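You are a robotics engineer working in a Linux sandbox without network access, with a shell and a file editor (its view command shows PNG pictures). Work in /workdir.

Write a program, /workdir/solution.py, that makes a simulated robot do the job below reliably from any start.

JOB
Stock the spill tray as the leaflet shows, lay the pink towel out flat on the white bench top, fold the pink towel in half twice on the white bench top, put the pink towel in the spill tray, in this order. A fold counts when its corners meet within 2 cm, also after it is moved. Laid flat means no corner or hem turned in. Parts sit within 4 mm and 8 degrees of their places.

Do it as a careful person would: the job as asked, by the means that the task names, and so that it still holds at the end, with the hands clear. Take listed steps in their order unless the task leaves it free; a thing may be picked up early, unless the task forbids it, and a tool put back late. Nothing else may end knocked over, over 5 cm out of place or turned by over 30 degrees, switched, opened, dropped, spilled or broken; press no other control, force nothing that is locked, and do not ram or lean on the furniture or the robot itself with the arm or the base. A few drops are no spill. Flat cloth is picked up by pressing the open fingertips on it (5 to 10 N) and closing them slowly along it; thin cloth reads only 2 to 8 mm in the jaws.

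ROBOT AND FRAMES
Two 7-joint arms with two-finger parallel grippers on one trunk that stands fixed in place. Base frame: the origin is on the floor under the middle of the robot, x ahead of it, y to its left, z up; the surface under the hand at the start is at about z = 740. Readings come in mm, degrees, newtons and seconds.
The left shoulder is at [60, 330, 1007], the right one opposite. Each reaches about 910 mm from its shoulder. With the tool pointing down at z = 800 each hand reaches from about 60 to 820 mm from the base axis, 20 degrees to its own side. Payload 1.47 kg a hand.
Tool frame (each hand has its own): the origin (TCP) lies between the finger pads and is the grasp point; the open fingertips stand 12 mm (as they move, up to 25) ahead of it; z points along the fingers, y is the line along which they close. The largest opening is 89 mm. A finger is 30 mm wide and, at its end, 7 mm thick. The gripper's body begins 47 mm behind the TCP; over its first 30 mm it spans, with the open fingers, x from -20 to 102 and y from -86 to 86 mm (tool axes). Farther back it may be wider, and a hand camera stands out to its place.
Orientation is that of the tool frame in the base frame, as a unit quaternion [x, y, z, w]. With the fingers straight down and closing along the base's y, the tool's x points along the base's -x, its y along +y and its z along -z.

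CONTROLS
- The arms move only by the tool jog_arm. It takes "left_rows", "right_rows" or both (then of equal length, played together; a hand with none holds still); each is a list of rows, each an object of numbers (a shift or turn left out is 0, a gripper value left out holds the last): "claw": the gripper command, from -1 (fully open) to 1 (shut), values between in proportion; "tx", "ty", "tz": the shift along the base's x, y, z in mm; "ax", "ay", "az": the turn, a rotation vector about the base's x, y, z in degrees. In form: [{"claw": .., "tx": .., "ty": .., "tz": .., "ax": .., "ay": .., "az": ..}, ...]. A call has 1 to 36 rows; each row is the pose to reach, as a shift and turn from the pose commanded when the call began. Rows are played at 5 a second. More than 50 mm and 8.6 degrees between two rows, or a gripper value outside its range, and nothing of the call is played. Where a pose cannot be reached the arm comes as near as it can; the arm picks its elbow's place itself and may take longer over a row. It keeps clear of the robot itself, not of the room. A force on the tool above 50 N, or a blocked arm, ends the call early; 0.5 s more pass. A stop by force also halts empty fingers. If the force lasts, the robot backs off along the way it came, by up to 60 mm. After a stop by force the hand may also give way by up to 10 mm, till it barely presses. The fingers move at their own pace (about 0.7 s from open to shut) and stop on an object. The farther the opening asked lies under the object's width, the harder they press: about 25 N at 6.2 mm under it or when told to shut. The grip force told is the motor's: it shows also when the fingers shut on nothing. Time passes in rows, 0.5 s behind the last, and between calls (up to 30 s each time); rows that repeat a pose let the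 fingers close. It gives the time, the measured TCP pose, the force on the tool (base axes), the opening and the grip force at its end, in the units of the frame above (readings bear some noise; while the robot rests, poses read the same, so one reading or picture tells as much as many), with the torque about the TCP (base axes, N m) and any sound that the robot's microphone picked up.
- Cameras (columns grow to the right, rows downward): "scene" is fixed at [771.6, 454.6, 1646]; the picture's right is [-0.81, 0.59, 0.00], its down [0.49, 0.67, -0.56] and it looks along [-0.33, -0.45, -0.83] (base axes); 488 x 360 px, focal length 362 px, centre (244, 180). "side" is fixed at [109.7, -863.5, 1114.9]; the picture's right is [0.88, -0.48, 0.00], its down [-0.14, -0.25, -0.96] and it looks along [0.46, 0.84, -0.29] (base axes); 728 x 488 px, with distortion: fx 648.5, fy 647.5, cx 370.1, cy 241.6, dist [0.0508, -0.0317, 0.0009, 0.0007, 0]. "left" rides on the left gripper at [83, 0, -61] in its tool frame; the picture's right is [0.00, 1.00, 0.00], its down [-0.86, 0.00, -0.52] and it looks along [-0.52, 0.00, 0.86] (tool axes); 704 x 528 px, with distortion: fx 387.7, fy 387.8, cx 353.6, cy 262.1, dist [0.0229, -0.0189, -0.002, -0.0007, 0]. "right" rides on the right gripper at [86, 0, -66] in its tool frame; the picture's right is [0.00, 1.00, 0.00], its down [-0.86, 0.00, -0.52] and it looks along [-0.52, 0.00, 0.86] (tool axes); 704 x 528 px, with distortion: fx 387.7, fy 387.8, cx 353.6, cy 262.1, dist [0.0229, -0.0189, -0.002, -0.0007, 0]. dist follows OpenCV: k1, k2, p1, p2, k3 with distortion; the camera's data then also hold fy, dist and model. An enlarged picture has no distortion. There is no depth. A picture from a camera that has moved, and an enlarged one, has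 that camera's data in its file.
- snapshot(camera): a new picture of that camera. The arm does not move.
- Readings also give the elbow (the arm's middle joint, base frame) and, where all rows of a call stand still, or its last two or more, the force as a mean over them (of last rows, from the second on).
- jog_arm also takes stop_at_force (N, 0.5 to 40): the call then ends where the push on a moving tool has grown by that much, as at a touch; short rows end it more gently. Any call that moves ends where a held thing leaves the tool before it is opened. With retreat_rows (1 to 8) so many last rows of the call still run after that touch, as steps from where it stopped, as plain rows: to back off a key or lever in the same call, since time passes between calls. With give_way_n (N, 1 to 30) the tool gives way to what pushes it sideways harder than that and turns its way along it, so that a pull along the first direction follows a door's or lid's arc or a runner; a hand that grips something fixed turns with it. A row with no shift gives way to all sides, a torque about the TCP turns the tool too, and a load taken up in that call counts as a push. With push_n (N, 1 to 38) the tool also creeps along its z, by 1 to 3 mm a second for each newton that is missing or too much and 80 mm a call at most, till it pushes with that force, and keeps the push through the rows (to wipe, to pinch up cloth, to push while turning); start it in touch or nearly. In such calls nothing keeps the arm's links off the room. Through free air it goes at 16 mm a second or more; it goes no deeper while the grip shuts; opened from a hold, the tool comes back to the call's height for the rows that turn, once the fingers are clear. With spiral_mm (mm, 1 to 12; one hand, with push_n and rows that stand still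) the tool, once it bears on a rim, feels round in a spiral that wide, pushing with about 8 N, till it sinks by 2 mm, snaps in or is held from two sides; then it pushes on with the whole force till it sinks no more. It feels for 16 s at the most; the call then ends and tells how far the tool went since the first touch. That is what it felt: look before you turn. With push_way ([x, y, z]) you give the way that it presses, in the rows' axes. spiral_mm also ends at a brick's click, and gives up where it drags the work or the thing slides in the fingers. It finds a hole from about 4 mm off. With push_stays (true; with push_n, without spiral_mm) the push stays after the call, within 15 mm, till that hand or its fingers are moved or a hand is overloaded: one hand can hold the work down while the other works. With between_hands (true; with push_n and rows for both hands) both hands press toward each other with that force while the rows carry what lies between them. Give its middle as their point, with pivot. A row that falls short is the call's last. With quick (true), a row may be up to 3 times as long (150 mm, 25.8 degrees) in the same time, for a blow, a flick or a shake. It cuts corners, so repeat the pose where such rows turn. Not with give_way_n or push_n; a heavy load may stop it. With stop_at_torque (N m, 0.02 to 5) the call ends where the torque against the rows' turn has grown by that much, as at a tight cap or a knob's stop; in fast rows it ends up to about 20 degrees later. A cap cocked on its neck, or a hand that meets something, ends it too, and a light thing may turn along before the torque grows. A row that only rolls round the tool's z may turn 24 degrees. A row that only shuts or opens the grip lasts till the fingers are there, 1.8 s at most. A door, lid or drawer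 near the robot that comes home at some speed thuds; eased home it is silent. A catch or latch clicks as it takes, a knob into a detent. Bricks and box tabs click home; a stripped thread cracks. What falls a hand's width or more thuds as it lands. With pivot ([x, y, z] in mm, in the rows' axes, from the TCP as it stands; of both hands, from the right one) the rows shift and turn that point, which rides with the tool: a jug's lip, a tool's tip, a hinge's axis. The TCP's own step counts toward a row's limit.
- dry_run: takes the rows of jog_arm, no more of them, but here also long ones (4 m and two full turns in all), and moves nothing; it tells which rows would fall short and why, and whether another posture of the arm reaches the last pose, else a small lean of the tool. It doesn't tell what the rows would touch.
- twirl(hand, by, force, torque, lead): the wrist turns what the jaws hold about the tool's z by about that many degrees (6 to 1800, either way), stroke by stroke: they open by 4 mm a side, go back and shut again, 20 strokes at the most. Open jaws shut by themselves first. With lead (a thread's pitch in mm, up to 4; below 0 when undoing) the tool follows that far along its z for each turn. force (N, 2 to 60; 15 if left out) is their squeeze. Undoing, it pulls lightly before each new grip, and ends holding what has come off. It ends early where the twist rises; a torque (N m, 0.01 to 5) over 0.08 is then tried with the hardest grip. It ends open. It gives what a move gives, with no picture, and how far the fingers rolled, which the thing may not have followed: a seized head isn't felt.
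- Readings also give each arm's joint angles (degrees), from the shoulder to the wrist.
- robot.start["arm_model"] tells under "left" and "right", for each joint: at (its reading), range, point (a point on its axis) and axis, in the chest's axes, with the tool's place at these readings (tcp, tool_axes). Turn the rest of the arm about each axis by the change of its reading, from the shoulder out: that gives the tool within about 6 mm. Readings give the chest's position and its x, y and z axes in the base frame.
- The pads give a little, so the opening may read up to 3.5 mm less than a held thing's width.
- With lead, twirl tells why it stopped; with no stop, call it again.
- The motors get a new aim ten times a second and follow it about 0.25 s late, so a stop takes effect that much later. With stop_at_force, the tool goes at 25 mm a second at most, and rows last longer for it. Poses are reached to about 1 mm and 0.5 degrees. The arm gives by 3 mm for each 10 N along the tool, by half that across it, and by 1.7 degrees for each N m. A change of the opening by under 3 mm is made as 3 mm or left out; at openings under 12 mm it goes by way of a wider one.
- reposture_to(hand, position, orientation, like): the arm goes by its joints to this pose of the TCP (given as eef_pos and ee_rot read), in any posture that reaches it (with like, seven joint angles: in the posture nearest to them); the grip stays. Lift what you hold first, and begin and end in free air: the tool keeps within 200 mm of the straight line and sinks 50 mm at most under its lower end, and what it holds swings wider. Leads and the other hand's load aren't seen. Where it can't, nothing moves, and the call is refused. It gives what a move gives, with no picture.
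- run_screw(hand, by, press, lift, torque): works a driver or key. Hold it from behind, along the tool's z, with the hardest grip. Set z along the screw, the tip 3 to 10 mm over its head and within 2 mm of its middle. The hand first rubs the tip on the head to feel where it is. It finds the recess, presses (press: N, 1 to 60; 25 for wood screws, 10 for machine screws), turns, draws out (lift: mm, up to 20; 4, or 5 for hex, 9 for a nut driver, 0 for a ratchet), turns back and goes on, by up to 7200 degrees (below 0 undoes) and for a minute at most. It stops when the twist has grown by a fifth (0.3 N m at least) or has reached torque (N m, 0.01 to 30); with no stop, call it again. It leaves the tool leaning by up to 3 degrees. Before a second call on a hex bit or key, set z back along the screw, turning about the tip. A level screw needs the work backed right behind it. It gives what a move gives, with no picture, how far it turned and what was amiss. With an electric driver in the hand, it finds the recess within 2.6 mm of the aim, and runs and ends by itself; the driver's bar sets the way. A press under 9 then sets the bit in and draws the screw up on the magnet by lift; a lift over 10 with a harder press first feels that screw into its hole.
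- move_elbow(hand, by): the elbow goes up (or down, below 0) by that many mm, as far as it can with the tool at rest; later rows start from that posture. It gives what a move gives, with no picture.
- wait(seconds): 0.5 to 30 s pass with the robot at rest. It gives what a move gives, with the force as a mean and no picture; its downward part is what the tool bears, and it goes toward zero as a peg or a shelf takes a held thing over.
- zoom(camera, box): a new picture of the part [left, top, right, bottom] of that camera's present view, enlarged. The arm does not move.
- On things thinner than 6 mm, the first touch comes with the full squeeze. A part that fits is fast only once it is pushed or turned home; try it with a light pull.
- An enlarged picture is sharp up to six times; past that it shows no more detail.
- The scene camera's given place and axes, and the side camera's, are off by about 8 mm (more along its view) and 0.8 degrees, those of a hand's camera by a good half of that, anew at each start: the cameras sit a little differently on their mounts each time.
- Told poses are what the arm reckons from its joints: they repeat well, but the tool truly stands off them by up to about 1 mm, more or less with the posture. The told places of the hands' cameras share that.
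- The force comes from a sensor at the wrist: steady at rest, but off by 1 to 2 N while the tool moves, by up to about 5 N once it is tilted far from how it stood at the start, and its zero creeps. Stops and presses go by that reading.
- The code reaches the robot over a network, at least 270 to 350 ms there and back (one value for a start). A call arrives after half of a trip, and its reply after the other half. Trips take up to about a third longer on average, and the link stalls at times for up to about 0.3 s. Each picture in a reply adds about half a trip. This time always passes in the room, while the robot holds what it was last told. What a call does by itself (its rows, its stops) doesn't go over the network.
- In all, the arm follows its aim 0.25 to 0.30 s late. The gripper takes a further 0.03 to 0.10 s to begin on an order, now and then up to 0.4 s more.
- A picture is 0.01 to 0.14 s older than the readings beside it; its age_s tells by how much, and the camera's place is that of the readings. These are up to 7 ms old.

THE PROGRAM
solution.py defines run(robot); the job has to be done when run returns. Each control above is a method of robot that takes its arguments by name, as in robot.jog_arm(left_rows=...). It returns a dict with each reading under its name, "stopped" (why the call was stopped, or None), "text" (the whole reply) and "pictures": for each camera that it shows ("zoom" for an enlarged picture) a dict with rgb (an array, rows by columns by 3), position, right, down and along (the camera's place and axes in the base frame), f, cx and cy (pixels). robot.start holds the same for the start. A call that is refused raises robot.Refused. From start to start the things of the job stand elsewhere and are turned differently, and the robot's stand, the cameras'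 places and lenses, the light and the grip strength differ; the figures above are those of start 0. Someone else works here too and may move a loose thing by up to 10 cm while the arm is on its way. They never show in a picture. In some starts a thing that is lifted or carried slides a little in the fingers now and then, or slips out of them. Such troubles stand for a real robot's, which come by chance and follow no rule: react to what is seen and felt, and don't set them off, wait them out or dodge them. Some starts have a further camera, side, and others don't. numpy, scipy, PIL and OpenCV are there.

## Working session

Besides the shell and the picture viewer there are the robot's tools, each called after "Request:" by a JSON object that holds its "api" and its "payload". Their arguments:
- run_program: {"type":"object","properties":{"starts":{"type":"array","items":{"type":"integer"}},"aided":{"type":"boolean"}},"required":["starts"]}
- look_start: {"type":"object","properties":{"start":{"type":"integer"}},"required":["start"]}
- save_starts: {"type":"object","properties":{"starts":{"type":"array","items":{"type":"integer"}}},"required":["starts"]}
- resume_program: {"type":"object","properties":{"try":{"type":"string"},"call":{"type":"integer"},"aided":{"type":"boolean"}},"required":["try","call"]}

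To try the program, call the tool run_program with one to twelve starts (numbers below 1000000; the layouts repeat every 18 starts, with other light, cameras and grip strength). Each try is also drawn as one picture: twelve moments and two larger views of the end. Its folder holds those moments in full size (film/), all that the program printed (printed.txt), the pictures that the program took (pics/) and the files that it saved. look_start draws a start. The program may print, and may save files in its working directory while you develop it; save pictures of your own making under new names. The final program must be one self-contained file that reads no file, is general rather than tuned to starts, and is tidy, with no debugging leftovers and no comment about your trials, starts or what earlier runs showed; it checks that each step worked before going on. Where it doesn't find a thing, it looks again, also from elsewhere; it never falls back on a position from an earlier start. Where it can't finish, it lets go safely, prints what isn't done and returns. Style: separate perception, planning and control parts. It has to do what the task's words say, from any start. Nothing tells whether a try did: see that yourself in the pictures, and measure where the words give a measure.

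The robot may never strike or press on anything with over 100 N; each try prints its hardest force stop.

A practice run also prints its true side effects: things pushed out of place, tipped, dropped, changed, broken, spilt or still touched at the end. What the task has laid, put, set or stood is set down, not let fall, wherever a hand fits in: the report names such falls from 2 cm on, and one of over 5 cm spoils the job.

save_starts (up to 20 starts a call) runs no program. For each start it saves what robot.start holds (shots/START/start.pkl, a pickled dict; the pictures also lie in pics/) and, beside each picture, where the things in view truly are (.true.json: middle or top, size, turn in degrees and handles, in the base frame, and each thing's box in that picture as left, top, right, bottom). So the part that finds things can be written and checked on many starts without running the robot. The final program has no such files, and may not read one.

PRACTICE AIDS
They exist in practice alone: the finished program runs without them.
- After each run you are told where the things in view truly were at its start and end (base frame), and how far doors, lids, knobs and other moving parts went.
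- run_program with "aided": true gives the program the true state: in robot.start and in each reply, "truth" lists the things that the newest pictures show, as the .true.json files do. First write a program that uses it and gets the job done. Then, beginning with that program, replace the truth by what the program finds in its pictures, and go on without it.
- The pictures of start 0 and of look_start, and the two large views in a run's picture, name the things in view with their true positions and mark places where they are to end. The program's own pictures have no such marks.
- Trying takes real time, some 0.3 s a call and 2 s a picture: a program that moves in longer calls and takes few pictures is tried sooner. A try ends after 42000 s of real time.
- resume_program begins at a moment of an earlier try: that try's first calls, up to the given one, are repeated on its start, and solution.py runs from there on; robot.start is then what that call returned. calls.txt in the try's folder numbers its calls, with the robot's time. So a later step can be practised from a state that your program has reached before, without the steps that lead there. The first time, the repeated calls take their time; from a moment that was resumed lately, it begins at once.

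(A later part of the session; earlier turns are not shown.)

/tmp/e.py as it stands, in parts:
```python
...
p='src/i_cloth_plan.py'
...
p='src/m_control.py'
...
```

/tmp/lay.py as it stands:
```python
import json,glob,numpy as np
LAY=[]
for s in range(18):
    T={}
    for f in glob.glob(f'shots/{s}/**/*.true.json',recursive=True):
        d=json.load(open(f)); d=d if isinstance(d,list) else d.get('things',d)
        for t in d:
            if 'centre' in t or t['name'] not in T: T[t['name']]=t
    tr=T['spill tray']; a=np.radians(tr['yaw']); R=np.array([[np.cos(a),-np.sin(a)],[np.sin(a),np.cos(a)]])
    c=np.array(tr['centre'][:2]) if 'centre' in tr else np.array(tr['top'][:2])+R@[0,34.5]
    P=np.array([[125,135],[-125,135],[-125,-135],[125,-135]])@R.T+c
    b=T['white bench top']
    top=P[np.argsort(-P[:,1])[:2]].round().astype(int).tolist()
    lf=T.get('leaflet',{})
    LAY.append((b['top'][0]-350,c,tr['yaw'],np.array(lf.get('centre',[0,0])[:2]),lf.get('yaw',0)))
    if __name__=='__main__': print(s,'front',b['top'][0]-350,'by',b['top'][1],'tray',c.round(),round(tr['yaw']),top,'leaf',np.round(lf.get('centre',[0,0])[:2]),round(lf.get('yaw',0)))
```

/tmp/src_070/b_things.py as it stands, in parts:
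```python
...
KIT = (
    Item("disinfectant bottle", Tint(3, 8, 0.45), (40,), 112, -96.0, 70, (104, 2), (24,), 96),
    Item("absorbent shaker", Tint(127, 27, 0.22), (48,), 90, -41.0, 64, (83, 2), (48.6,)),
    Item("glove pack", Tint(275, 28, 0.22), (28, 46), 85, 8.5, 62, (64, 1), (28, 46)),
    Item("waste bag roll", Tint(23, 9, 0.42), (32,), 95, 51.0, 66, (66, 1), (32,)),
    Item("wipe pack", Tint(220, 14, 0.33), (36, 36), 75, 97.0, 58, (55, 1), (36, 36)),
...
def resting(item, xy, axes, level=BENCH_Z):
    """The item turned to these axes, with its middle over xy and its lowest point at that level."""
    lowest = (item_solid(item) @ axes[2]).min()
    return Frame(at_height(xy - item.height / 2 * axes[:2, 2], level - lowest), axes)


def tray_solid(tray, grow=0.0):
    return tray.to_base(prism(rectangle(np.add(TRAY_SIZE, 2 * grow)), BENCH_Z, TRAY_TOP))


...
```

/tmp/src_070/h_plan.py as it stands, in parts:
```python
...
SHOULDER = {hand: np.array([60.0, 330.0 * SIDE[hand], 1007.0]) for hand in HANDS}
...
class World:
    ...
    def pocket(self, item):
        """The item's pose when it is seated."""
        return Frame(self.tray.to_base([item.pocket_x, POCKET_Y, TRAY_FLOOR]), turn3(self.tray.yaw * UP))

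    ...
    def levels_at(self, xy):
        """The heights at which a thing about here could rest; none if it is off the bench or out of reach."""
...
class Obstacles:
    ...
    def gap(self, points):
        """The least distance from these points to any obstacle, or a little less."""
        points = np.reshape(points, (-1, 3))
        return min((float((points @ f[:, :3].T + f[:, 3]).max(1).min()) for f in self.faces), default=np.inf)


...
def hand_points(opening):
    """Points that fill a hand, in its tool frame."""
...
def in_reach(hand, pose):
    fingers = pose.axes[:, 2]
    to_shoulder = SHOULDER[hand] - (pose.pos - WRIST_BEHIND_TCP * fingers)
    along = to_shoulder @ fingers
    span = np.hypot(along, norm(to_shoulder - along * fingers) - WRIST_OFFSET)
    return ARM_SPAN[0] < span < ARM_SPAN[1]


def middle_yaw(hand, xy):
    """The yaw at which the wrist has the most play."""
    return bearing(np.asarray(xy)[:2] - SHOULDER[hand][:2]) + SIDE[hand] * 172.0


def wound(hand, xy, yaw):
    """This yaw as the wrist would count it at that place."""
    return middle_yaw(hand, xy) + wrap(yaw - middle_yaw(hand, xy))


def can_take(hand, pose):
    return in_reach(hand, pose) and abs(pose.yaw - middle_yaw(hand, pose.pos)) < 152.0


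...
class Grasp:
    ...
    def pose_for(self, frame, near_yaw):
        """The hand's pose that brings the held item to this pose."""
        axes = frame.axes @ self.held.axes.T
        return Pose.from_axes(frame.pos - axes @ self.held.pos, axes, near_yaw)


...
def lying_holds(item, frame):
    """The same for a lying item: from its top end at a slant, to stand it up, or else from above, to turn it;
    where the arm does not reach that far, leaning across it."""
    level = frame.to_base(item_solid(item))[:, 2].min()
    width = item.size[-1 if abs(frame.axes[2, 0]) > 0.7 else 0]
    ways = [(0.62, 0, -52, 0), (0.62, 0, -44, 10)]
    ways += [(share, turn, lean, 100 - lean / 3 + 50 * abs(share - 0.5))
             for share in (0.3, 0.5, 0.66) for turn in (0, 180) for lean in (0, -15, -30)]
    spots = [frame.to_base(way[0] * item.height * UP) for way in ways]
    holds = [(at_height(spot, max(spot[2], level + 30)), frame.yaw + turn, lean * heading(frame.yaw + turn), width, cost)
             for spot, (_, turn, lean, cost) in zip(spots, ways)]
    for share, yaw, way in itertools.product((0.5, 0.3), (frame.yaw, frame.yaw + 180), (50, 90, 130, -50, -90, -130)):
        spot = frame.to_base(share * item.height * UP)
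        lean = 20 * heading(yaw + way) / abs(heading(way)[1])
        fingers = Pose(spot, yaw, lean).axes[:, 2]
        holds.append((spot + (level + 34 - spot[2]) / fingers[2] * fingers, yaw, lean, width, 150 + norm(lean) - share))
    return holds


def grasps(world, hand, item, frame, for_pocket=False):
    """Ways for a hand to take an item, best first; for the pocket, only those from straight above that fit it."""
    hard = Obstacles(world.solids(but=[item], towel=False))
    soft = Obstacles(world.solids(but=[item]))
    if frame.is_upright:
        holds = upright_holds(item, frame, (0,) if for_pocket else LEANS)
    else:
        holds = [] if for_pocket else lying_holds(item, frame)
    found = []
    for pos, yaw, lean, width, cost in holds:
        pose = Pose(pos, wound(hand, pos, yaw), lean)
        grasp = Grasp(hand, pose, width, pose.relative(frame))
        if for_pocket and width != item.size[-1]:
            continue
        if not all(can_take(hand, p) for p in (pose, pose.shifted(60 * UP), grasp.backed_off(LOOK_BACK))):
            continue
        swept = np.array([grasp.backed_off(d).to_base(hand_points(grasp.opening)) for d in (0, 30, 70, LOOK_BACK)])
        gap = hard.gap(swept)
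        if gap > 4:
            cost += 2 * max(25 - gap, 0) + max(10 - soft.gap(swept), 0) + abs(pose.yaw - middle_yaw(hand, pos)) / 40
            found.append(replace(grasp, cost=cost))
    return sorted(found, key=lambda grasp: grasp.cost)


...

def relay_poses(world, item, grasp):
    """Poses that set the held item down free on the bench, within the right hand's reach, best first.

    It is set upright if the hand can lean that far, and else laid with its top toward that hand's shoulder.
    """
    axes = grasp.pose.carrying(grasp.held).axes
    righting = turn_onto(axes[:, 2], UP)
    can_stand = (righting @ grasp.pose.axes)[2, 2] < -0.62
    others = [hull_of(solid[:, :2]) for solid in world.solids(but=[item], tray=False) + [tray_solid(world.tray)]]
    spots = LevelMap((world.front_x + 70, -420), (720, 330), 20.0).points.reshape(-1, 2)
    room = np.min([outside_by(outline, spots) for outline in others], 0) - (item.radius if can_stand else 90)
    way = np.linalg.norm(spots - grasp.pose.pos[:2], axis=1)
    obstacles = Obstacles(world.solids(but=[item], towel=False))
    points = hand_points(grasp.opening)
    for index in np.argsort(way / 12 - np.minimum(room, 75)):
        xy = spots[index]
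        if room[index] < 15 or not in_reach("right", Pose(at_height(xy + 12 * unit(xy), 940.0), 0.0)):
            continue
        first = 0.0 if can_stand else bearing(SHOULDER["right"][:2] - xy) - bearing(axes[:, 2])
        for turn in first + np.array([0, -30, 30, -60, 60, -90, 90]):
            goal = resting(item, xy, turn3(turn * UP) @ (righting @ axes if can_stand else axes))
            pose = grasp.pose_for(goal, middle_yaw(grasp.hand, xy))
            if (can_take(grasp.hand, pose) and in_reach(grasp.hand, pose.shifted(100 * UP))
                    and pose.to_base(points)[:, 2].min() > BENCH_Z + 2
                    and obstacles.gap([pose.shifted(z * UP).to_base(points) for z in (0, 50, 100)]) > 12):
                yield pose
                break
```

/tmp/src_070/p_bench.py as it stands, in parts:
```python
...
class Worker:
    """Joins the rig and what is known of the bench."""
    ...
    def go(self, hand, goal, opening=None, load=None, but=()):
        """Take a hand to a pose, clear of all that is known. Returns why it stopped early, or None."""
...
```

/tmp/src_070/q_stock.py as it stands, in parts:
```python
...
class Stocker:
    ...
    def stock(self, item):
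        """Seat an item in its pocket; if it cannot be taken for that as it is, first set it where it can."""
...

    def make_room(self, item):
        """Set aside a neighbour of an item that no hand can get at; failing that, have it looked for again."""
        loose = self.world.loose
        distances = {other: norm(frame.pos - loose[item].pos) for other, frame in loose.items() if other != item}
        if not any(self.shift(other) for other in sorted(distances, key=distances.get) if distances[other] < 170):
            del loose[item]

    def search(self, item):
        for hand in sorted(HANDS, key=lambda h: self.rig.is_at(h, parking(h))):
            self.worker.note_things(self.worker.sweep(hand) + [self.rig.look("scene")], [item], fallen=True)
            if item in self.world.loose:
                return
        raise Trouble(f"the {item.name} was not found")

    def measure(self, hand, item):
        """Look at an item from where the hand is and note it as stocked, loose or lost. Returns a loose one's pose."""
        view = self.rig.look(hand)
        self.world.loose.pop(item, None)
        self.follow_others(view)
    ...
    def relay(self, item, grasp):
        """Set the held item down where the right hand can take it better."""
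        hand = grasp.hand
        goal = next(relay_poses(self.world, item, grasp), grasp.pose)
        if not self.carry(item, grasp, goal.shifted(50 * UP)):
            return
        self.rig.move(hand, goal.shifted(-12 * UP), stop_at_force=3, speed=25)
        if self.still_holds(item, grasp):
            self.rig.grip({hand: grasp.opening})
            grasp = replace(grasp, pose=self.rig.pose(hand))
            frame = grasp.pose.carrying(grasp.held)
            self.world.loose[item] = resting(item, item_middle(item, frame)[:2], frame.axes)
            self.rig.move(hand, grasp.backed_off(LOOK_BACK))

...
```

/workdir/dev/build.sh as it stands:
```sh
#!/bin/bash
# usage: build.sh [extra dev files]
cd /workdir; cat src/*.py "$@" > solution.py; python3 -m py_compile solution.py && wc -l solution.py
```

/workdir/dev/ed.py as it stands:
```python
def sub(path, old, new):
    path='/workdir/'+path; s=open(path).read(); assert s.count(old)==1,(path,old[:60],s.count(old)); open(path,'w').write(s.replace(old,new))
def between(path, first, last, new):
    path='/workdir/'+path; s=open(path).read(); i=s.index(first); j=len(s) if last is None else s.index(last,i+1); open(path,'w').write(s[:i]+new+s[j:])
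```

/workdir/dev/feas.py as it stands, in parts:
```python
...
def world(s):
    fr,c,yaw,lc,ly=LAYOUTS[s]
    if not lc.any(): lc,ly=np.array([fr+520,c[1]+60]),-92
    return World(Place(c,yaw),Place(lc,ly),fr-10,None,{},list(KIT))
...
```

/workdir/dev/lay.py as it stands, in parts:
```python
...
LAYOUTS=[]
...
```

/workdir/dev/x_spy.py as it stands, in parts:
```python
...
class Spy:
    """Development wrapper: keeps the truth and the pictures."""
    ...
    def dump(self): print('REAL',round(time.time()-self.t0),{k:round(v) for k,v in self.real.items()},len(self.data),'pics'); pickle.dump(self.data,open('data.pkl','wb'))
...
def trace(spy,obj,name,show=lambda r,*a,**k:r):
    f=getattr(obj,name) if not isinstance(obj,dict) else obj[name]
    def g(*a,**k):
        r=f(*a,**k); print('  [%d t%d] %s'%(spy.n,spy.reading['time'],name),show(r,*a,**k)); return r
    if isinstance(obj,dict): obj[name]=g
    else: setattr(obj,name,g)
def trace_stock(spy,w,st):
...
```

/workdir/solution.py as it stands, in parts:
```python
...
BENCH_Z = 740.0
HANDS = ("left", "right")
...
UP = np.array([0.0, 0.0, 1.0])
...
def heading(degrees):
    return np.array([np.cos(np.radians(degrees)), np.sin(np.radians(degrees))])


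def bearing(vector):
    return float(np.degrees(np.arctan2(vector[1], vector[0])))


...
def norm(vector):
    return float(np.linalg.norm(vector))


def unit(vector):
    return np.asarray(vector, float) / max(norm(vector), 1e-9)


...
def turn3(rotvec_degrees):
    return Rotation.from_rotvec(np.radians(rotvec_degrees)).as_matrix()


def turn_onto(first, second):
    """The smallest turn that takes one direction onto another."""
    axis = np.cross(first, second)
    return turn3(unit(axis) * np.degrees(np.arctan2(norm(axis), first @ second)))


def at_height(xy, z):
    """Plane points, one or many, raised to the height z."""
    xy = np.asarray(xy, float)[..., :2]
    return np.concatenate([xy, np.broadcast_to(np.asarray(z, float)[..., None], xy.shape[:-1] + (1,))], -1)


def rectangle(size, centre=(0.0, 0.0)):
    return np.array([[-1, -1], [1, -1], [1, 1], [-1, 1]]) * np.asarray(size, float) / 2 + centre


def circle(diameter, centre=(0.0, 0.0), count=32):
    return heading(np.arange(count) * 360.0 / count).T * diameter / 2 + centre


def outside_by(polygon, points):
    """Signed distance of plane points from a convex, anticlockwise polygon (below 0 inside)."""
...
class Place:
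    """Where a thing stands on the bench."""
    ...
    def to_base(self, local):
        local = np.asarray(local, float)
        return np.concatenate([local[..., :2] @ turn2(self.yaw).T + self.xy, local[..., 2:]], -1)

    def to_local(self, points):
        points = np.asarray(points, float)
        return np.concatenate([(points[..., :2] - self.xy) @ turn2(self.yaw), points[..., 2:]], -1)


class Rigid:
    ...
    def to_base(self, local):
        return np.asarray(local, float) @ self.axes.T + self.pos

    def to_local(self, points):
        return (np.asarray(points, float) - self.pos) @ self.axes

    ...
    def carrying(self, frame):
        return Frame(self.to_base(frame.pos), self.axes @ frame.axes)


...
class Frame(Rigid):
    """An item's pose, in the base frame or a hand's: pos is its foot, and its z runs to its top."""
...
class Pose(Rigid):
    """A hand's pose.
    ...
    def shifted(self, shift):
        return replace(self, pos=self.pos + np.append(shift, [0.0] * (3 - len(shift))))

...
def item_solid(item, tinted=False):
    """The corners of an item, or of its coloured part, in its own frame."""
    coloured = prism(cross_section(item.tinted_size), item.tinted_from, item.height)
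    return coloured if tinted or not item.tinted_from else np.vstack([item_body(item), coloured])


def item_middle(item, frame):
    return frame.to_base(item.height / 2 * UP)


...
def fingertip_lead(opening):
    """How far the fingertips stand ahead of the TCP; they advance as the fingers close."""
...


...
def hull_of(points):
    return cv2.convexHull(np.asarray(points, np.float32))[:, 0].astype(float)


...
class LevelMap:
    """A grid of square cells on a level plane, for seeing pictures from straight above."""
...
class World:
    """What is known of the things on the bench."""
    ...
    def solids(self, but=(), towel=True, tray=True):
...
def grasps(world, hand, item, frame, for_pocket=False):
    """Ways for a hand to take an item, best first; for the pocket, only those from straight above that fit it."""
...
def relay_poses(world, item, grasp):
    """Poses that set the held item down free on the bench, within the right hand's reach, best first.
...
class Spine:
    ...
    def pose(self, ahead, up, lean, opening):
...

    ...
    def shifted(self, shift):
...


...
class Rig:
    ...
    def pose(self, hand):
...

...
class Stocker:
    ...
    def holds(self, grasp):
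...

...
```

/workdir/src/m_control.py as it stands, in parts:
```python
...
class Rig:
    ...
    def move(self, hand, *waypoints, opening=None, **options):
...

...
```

View /workdir/view/a.png

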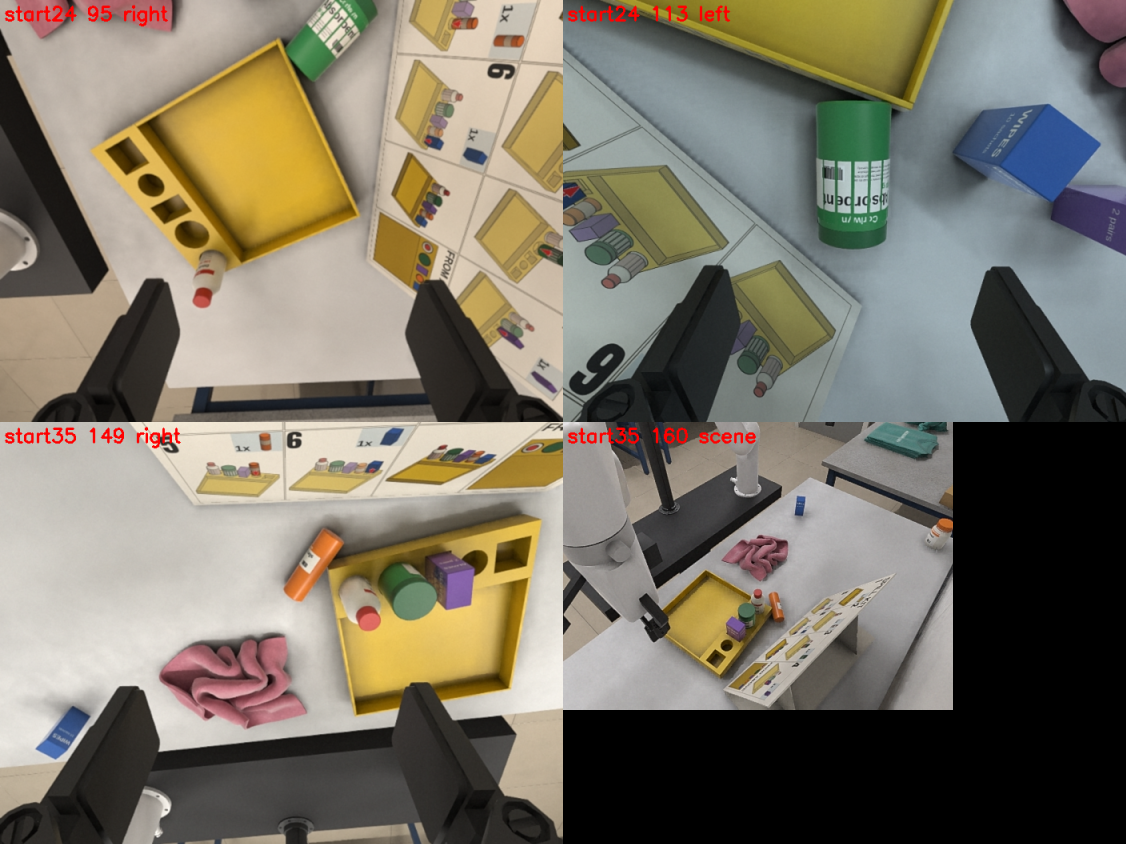

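```bash
cd /workdir && cat dev/lay.py | head -12; sed -n 14,58p src/b_things.py; sed -n 94,118p src/b_things.py; cat > /tmp/t.py <<'E'
import os; os.chdir('/workdir')
exec(open('solution.py').read().split('import pickle')[0])
def up(x,y,yaw): return Frame(np.array([x,y,740.]),turn3(yaw*UP))
def lying(it,x,y,yaw): return resting(it,np.array([x,y]),turn3(yaw*UP)@turn3([0,90,0]))
W=World(Place(np.array([459,-249.]),113),Place(np.array([750,-210.]),-91),218,rectangle((190,240),(352,43)),{},[KIT[0]])
W.loose={KIT[1]:lying(KIT[1],587,-78.,42),KIT[2]:up(488,69,42),KIT[3]:up(359,245,0),KIT[4]:up(509,-20,-80)}
for yaw in (42,-138):
  W.loose[KIT[1]]=lying(KIT[1],587,-78.,yaw)
  for h in HANDS:
    for g in grasps(W,h,KIT[1],W.loose[KIT[1]])[:4]: print(h,round(g.cost),round(g.pose.yaw),g.pose.lean.round(),[p.pos.round() for p in itertools.islice(relay_poses(W,KIT[1],g),2)])
others=[hull_of(s[:,:2]) for s in W.solids(but=[KIT[1]],tray=False)+[tray_solid(W.tray)]]
spots=LevelMap((W.front_x+70,-420),(720,330),20.).points.reshape(-1,2); room=np.min([outside_by(o,spots) for o in others],0)
print(spots[room>105],np.sort(room)[-5:])
E
python /tmp/t.py
```

```text
import json,glob,numpy as np
LAYOUTS=[]
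for s in range(18):
    T={}
    for f in glob.glob(f'shots/{s}/**/*.true.json',recursive=True):
        d=json.load(open(f)); d=d if isinstance(d,list) else d.get('things',d)
        for t in d:
            if 'centre' in t or t['name'] not in T: T[t['name']]=t
    tr=T['spill tray']; a=np.radians(tr['yaw']); R=np.array([[np.cos(a),-np.sin(a)],[np.sin(a),np.cos(a)]])
    c=np.array(tr['centre'][:2]) if 'centre' in tr else np.array(tr['top'][:2])+R@[0,34.5]
    P=np.array([[125,135],[-125,135],[-125,-135],[125,-135]])@R.T+c
    b=T['white bench top']
PINK = Tint(345, 13, 0.19)


@dataclass(frozen=True)
class Item:
    """A part of the kit: a cylinder (one size) or a box (two), and its pocket along the tray's rack.

    Its mark tells its top end: a height, and the HSV channel that is lower there than at the mirrored height.
    """
    name: str
    tint: Tint
    size: tuple
    height: float
    pocket_x: float
    grip_height: float
    mark: tuple
    tinted_size: tuple
    tinted_from: float = 0.0

    @property
    def is_round(self):
        return len(self.size) == 1

    @property
    def radius(self):
        return self.size[0] / 2 if self.is_round else norm(self.size) / 2


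def cross_section(size, centre=(0.0, 0.0)):
    return circle(size[0], centre) if len(size) == 1 else rectangle(size, centre)


# In the order of the leaflet's steps.
KIT = (
    Item("disinfectant bottle", Tint(3, 8, 0.45), (40,), 112, -96.0, 70, (104, 2), (24,), 96),
    Item("absorbent shaker", Tint(127, 27, 0.22), (48,), 90, -41.0, 64, (83, 2), (48.6,)),
    Item("glove pack", Tint(275, 28, 0.22), (28, 46), 85, 8.5, 62, (64, 1), (28, 46)),
    Item("waste bag roll", Tint(23, 9, 0.42), (32,), 95, 51.0, 66, (66, 1), (32,)),
    Item("wipe pack", Tint(220, 14, 0.33), (36, 36), 75, 97.0, 58, (55, 1), (36, 36)),
)

NECK = 12.0

TOWEL_LONG, TOWEL_SHORT, TOWEL_LAYER = 376.0, 276.0, 6.0

def item_body(item):
    """The corners of an item below its neck, in its own frame."""
    return prism(cross_section(item.size), 0.0, item.tinted_from - NECK if item.tinted_from else item.height)


def item_solid(item, tinted=False):
    """The corners of an item, or of its coloured part, in its own frame."""
    coloured = prism(cross_section(item.tinted_size), item.tinted_from, item.height)
    return coloured if tinted or not item.tinted_from else np.vstack([item_body(item), coloured])


def item_middle(item, frame):
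    return frame.to_base(item.height / 2 * UP)


def resting(item, xy, axes, level=BENCH_Z):
    """The item turned to these axes, with its middle over xy and its lowest point at that level."""
    lowest = (item_solid(item) @ axes[2]).min()
    return Frame(at_height(xy - item.height / 2 * axes[:2, 2], level - lowest), axes)


def tray_solid(tray, grow=0.0):
    return tray.to_base(prism(rectangle(np.add(TRAY_SIZE, 2 * grow)), BENCH_Z, TRAY_TOP))


left 151 42 [-11. -10.] []
right 193 -138 [-1. 26.] []
right 202 -138 [-13.  15.] []
right 209 -138 [-1. 26.] []
left 151 42 [-11. -10.] []
left 221 42 [  1. -26.] []
left 222 222 [  1. -26.] []
right 193 -138 [-1. 26.] []
right 205 -138 [-1. 26.] []
right 220 -138 [  1. -26.] []
[[608. 120.]
 [628. 120.]
 [648. 120.]
 [668. 120.]
 [688. 120.]
 [708. 120.]
 [588. 140.]
 [608. 140.]
 [628. 140.]
 [648. 140.]
 [668. 140.]
 [688. 140.]
 [708. 140.]
 [568. 160.]
 [588. 160.]
 [608. 160.]
 [628. 160.]
 [648. 160.]
 [668. 160.]
 [688. 160.]
 [708. 160.]
 [568. 180.]
 [588. 180.]
 [608. 180.]
 [628. 180.]
 [648. 180.]
 [668. 180.]
 [688. 180.]
 [708. 180.]
 [548. 200.]
 [568. 200.]
 [588. 200.]
 [608. 200.]
 [628. 200.]
 [648. 200.]
 [668. 200.]
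 [688. 200.]
 [708. 200.]
 [548. 220.]
 [568. 220.]
 [588. 220.]
 [608. 220.]
 [628. 220.]
 [648. 220.]
 [668. 220.]
 [688. 220.]
 [708. 220.]
 [528. 240.]
 [548. 240.]
 [568. 240.]
 [588. 240.]
 [608. 240.]
 [628. 240.]
 [648. 240.]
 [668. 240.]
 [688. 240.]
 [708. 240.]
 [488. 260.]
 [508. 260.]
 [528. 260.]
 [548. 260.]
 [568. 260.]
 [588. 260.]
 [608. 260.]
 [628. 260.]
 [648. 260.]
 [668. 260.]
 [688. 260.]
 [708. 260.]
 [488. 280.]
 [508. 280.]
 [528. 280.]
 [548. 280.]
 [568. 280.]
 [588. 280.]
 [608. 280.]
 [628. 280.]
 [648. 280.]
 [668. 280.]
 [688. 280.]
 [708. 280.]
 [468. 300.]
 [488. 300.]
 [508. 300.]
 [528. 300.]
 [548. 300.]
 [568. 300.]
 [588. 300.]
 [608. 300.]
 [628. 300.]
 [648. 300.]
 [668. 300.]
 [688. 300.]
 [708. 300.]
 [468. 320.]
 [488. 320.]
 [508. 320.]
 [528. 320.]
 [548. 320.]
 [568. 320.]
 [588. 320.]
 [608. 320.]
 [628. 320.]
 [648. 320.]
 [668. 320.]
 [688. 320.]
 [708. 320.]] [277.21832551 279.1923697  287.62823227 294.77109763 304.58168034]
```

```bash
cd /workdir && cat > /tmp/e.py <<'E'
exec(open('/workdir/dev/ed.py').read())
p='src/h_plan.py'
s=open(p).read(); a=s.index('def relay_poses')
s=s[:a]+'''def righting(grasp):
    """The turn that sets the held item upright; None if the hand cannot lean that far."""
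    turn = turn_onto(grasp.pose.carrying(grasp.held).axes[:, 2], UP)
    return turn if (turn @ grasp.pose.axes)[2, 2] < -0.62 else None


def is_handy(world, item, frame):
    """Whether an upright item can be taken for its pocket, or a lying one to be set upright."""
    if frame.is_upright:
        return bool(grasps(world, "right", item, frame, for_pocket=True))
    options = [grasp for hand in HANDS for grasp in grasps(world, hand, item, frame, count=2)]
    return any(righting(grasp) is not None and grasp.cost < 45 for grasp in options)


def relay_poses(world, item, grasp):
    """Poses that set the held item down free on the bench, where it is handy, best first.
    It is set upright if the hand can lean that far."""
    axes, can_stand = grasp.pose.carrying(grasp.held).axes, righting(grasp) is not None
    others = [hull_of(solid[:, :2]) for solid in world.solids(but=[item], tray=False) + [tray_solid(world.tray)]]
    spots = LevelMap((world.front_x + 70, -420), (720, 400), 20.0 if can_stand else 30.0).points.reshape(-1, 2)
    room = np.min([outside_by(outline, spots) for outline in others], 0) - (item.radius if can_stand else item.height / 2)
    way = np.linalg.norm(spots - grasp.pose.pos[:2], axis=1)
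    obstacles = Obstacles(world.solids(but=[item], towel=False))
    points = hand_points(grasp.opening)
    for index in np.argsort(way / 12 - np.minimum(room, 75)):
        xy = spots[index]
        taker = "right" if in_reach("right", Pose(at_height(xy + 12 * unit(xy), 940.0), 0.0)) else "left"
        if room[index] < 15 or can_stand and taker == "left":
            continue
        first = 0.0 if can_stand else bearing(SHOULDER[taker][:2] - xy) - bearing(axes[:, 2])
        for turn in first + np.array([0, -30, 30, -60, 60, -90, 90, -125, 125, 180]):
            goal = resting(item, xy, turn3(turn * UP) @ (righting(grasp) @ axes if can_stand else axes))
            pose = grasp.pose_for(goal, middle_yaw(grasp.hand, xy))
            if (can_take(grasp.hand, pose) and in_reach(grasp.hand, pose.shifted(100 * UP))
                    and pose.to_base(points)[:, 2].min() > BENCH_Z + 2
                    and obstacles.gap([pose.shifted(z * UP).to_base(points) for z in (0, 50, 100)]) > 12
                    and is_handy(world, item, goal)):
                yield pose
                break


def dragging(world, item, frame):
    """A hand, its pose with the shut fingertips on top of a lying item, and the shift that draws the item
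    into the open; or None."""
    obstacles = Obstacles(world.solids(but=[item], towel=False))
    solid = frame.to_base(item_solid(item))
    axis = frame.to_base(np.linspace(0, item.height, 5)[:, None] * UP)
    points = hand_points(0.0)
    options = []
    for shift in (at_height(50 * heading(way), 0.0) for way in frame.yaw + np.arange(0, 360, 45)):
        gaps = [obstacles.gap(axis + share * shift) for share in (0, 0.3, 0.6, 1)]
        if min(gaps) < gaps[0] - 4:
            continue
        for hand, spot, turn, lean in itertools.product(HANDS, axis[1:4], range(0, 360, 90), [(0, 0), *circle(50, count=8)]):
            pose = Pose(at_height(spot, solid[:, 2].max() + 4), wound(hand, spot, frame.yaw + turn), np.array(lean, float))
            pose = pose.shifted(-fingertip_lead(0) * pose.axes[:, 2])
            path = [pose.shifted(90 * UP), pose, pose.shifted(shift), pose.shifted(shift + 90 * UP)]
            if all(can_take(hand, stop) for stop in path) and obstacles.gap([stop.to_base(points) for stop in path]) > 4:
                options.append((gaps[-1] - norm(lean) / 5, hand, pose, shift))
                break
    return max(options, key=lambda option: option[0])[1:] if options else None
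'''
open(p,'w').write(s)
sub(p,'''def grasps(world, hand, item, frame, for_pocket=False):
    """Ways for a hand to take an item, best first; for the pocket, only those from straight above that fit it."""''','''def grasps(world, hand, item, frame, for_pocket=False, count=None):
    """Ways for a hand to take an item, best first, among all or the first so many kinds of hold;
    for the pocket, only those from straight above that fit it."""''')
sub(p,'width, cost in holds:','width, cost in holds[:count]:')
sub(p,'for share in (0.3, 0.5, 0.66) for turn in (0, 180) for lean in (0, -15, -30)]','for share in (0.15, 0.3, 0.5, 0.66) for turn in (0, 180) for lean in (0, -15, -30, 25)]')
sub(p,'100 - lean / 3 +','100 + abs(lean + 30) / 3 +')
E
python /tmp/e.py; cat > dev/mc.py <<'E'
"""Monte Carlo: can a dropped item be brought back?"""
import os,sys,time; os.chdir('/workdir')
exec(open('solution.py').read().split('import pickle')[0])
import json,glob
def truth(s):
    T={}
    for f in glob.glob(f'shots/{s}/**/*.true.json',recursive=True):
        d=json.load(open(f)); d=d if isinstance(d,list) else d.get('things',d)
        for t in d:
            if 'centre' in t or t['name'] not in T: T[t['name']]=t
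    return T
_n=__name__; __name__='x'; exec(open('dev/lay.py').read()); __name__=_n
def lying(it,xy,yaw,level=740): return resting(it,np.array(xy),turn3(yaw*UP)@turn3([0,90,0]),level)
def one(seed):
    rng=np.random.default_rng(seed); s=seed%18; T=truth(s); fr,c,yaw,lc,ly=LAYOUTS[s]
    if not lc.any(): lc,ly=np.array([fr+520,c[1]+60]),-92
    k=int(rng.integers(5)); it=KIT[k]
    W=World(Place(c,yaw),Place(lc,ly),fr-10,circle(230,T['pink towel']['centre'][:2]),{},list(KIT[:k]))
    for o in KIT[k:]: W.loose[o]=Frame(at_height(T[o.name]['centre'],740.),turn3(T[o.name]['yaw']*UP))
    a,b=W.loose[it].pos[:2],W.pocket(it).pos[:2]; ob=Obstacles(W.solids(but=[it],towel=False))
    while 1:
        xy=a+rng.uniform(0.3,1)*(b-a)+rng.normal(0,50,2); lv=W.levels_at(xy)
        if not lv or xy[0]<fr+20: continue
        f=lying(it,xy,rng.uniform(0,360),lv[0]); sol=item_solid(it); pts=np.vstack([sol*[1,1,q] for q in np.linspace(0,1,8)])
        if ob.gap(f.to_base(pts))>0: break
    W.loose[it]=f; info='L%d %s %s tray%s gap%d'%(s,it.name[:5],xy.round(),W.tray.to_local(xy).round(),ob.gap(f.to_base(pts))); hist=''; t0=time.time()
    for _ in range(5):
        f=W.loose[it]
        if grasps(W,'right',it,f,True): return 'ok',hist,info,time.time()-t0
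        g=[g for h in HANDS for g in grasps(W,h,it,f)]
        if not g:
            d=dragging(W,it,f)
            if d is None: return 'nograsp',hist,info,time.time()-t0
            W.loose[it]=Frame(f.pos+d[2],f.axes); hist+='D'; continue
        g=min(g,key=lambda g:g.cost); p=next(relay_poses(W,it,g),None)
        if p is None: return 'norelay',hist+g.hand+str(round(g.cost)),info,time.time()-t0
        f=p.carrying(g.held); W.loose[it]=resting(it,item_middle(it,f)[:2],f.axes); hist+='U' if f.is_upright else 'L'
    return 'loop',hist,info,time.time()-t0
if __name__=='__main__':
    from multiprocessing import Pool; from collections import Counter
    R=Pool(2).map(one,range(int(sys.argv[1]))); print(Counter((r[0],r[1]) for r in R),max(r[3] for r in R))
    for r in [r for r in R if r[0]!='ok'][:25]: print(*r[:3])
E
dev/build.sh dev/x_spy.py; time OMP_NUM_THREADS=1 python dev/mc.py 360
```

```text
2623 solution.py
Counter({('ok', 'U'): 184, ('ok', 'LU'): 153, ('ok', 'DU'): 7, ('ok', 'DLU'): 7, ('norelay', 'right192'): 1, ('norelay', 'Dright186'): 1, ('norelay', 'Dleft177'): 1, ('norelay', 'left178'): 1, ('ok', 'DDLU'): 1, ('norelay', 'right216'): 1, ('nograsp', ''): 1, ('norelay', 'left214'): 1, ('norelay', 'right206'): 1}) 1.286052942276001
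norelay right192 L3 wipe  [ 480. -321.] tray[-32.   2.] gap38
norelay Dright186 L3 wipe  [ 515. -402.] tray[49. 38.] gap1
norelay Dleft177 L10 waste [785.  40.] tray[403. 295.] gap43
norelay left178 L15 disin [783. 138.] tray[-519. -116.] gap8
norelay right216 L14 waste [ 498. -286.] tray[24. 16.] gap15
nograsp  L3 disin [ 578. -178.] tray[-177.   98.] gap23
norelay left214 L4 wipe  [ 315. -128.] tray[ 72. -72.] gap20
norelay right206 L0 waste [ 615. -132.] tray[-149.  150.] gap10
real	1m40.729s
user	3m12.014s
sys	0m0.283s
```

```bash
cd /workdir && cat > /tmp/e.py <<'E'
exec(open('/workdir/dev/ed.py').read())
p='src/h_plan.py'
between(p,'def relay_poses','    others = [hull_of','''def relay_pose(world, item, grasp):
    """The pose that sets the held item down: upright if the hand can do that, or else as it is in a better place,
    or else where it was."""
    axes, turn = grasp.pose.carrying(grasp.held).axes, righting(grasp)
    upright = [] if turn is None else setting_down(world, item, grasp, turn @ axes)
    return next(itertools.chain(upright, setting_down(world, item, grasp, axes)), grasp.pose)


def setting_down(world, item, grasp, axes):
    """Poses that set the held item down free on the bench, tilted as these axes are, where it is handy; best first."""
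    can_stand = axes[2, 2] > 0.9
''')
sub(p,'(righting(grasp) @ axes if can_stand else axes)','axes')
s=open(p).read().replace('can_stand','stands'); open(p,'w').write(s)
p='src/q_stock.py'
sub(p,'next(relay_poses(self.world, item, grasp), grasp.pose)','relay_pose(self.world, item, grasp)')
between(p,'    def make_room','    def search(','''    def make_room(self, item):
        """Set aside a neighbour of an item that no hand can get at; failing that, draw a lying one into the open.
        It is then looked for again."""
        loose = self.world.loose
        distances = {other: norm(frame.pos - loose[item].pos) for other, frame in loose.items() if other != item}
        if not any(self.shift(other) for other in sorted(distances, key=distances.get) if distances[other] < 130):
            frame = loose.pop(item)
            plan = None if frame.is_upright else dragging(self.world, item, frame)
            if plan:
                self.drag(*plan)

    def drag(self, hand, pose, shift):
        self.worker.go(hand, pose.shifted(60 * UP), 0.0)
        if self.rig.move(hand, pose.shifted(-14 * UP), stop_at_force=3, speed=25):
            self.rig.move(hand, self.rig.pose(hand).shifted(shift), speed=25)
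        self.rig.move(hand, self.rig.pose(hand).shifted(90 * UP), speed=80)

''')
E
python /tmp/e.py; sed -i 's/p=next(relay_poses(W,it,g),None)/p=relay_pose(W,it,g)/; s/if p is None: return/if p is g.pose: return/' dev/mc.py
cat > dev/x_rs.py <<'E'
def run(robot):
    import sys; sys.stdout=open('log.txt','w',buffering=1)
    spy=Spy(robot); w=Worker(spy); spy.rig=rig=w.rig
    w.world=World(Place(np.array([438.5,-263]),-84.8),Place(np.array([728,-198.]),-98),220,circle(230,(379,37)),{},list(KIT[:3]))
    rig.mounts.update({'left': np.array([-0.1, -0.57, 0.25, -3.5, -3.31, 6.15]), 'right': np.array([-0.51, 0.34, 0.78, 2.15, 3.3, -2.52])})
    st=Stocker(w); trace_stock(spy,w,st); trace(spy,st,'drag',lambda r,*a:a)
    try:
        st.search(KIT[3]); st.make_room(KIT[3]); st.stock(KIT[3])
    except Exception: traceback.print_exc(file=sys.stdout)
    spy.dump()
E
dev/build.sh dev/x_spy.py dev/x_rs.py;  OMP_NUM_THREADS=1 python dev/mc.py 360
```

```text
2650 solution.py
Counter({('ok', 'U'): 184, ('ok', 'LU'): 153, ('ok', 'DU'): 7, ('ok', 'DLU'): 7, ('norelay', 'right192'): 1, ('norelay', 'Dright186'): 1, ('norelay', 'Dleft177'): 1, ('norelay', 'left178'): 1, ('ok', 'DDLU'): 1, ('norelay', 'right216'): 1, ('nograsp', ''): 1, ('norelay', 'left214'): 1, ('norelay', 'right206'): 1}) 1.2315776348114014
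norelay right192 L3 wipe  [ 480. -321.] tray[-32.   2.] gap38
norelay Dright186 L3 wipe  [ 515. -402.] tray[49. 38.] gap1
norelay Dleft177 L10 waste [785.  40.] tray[403. 295.] gap43
norelay left178 L15 disin [783. 138.] tray[-519. -116.] gap8
norelay right216 L14 waste [ 498. -286.] tray[24. 16.] gap15
nograsp  L3 disin [ 578. -178.] tray[-177.   98.] gap23
norelay left214 L4 wipe  [ 315. -128.] tray[ 72. -72.] gap20
norelay right206 L0 waste [ 615. -132.] tray[-149.  150.] gap10
```

Request:
{"api": "resume_program", "payload": {"try": "073_start35", "call": 149, "aided": true}}

```text
start 35: the program ran to its end; ended at 539 s after 103 calls; force stops 0; side effects: none; picture: runs/074_start35/film.png
truly, at the start (base frame, mm): spill tray middle [438.0, -263.0, 756.0], turned -85.0 degrees; disinfectant bottle middle [719.0, 172.0, 796.0], turned 117.0 degrees; absorbent shaker middle [451.0, 370.0, 785.0], turned 145.0 degrees; glove pack middle [488.0, 143.0, 782.0], turned -14.0 degrees; waste bag roll middle [466.0, 234.0, 787.0], turned -75.0 degrees; wipe pack middle [340.0, 345.0, 777.0], turned -148.0 degrees; pink towel middle [379.0, 37.0, 760.0], its own corners [[403.0, 72.0, 743.0], [453.0, -55.0, 743.0], [284.0, -71.0, 743.0], [380.0, 94.0, 794.0]], 30% lying open; white bench top top [578.0, -80.0, 740.0], turned -90.0 degrees; spill tray top [404.0, -267.0, 744.0], turned -85.0 degrees; leaflet middle [728.0, -194.0, 873.0], turned -97.0 degrees
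truly, at the end (base frame, mm): spill tray middle [438.0, -263.0, 756.0], turned -85.0 degrees; disinfectant bottle middle [528.0, -157.0, 800.0], turned -12.0 degrees; absorbent shaker middle [533.0, -213.0, 789.0], turned -9.0 degrees; glove pack middle [538.0, -263.0, 786.0], turned -85.0 degrees; waste bag roll middle [590.0, 120.0, 756.0], turned -172.0 degrees; wipe pack middle [340.0, 345.0, 777.0], turned -148.0 degrees; pink towel middle [379.0, 37.0, 760.0], its own corners [[403.0, 72.0, 743.0], [453.0, -55.0, 743.0], [284.0, -71.0, 743.0], [380.0, 94.0, 794.0]], 30% lying open; white bench top top [578.0, -80.0, 740.0], turned -90.0 degrees; spill tray top [404.0, -267.0, 744.0], turned -85.0 degrees; leaflet middle [728.0, -195.0, 873.0], turned -97.0 degrees
```

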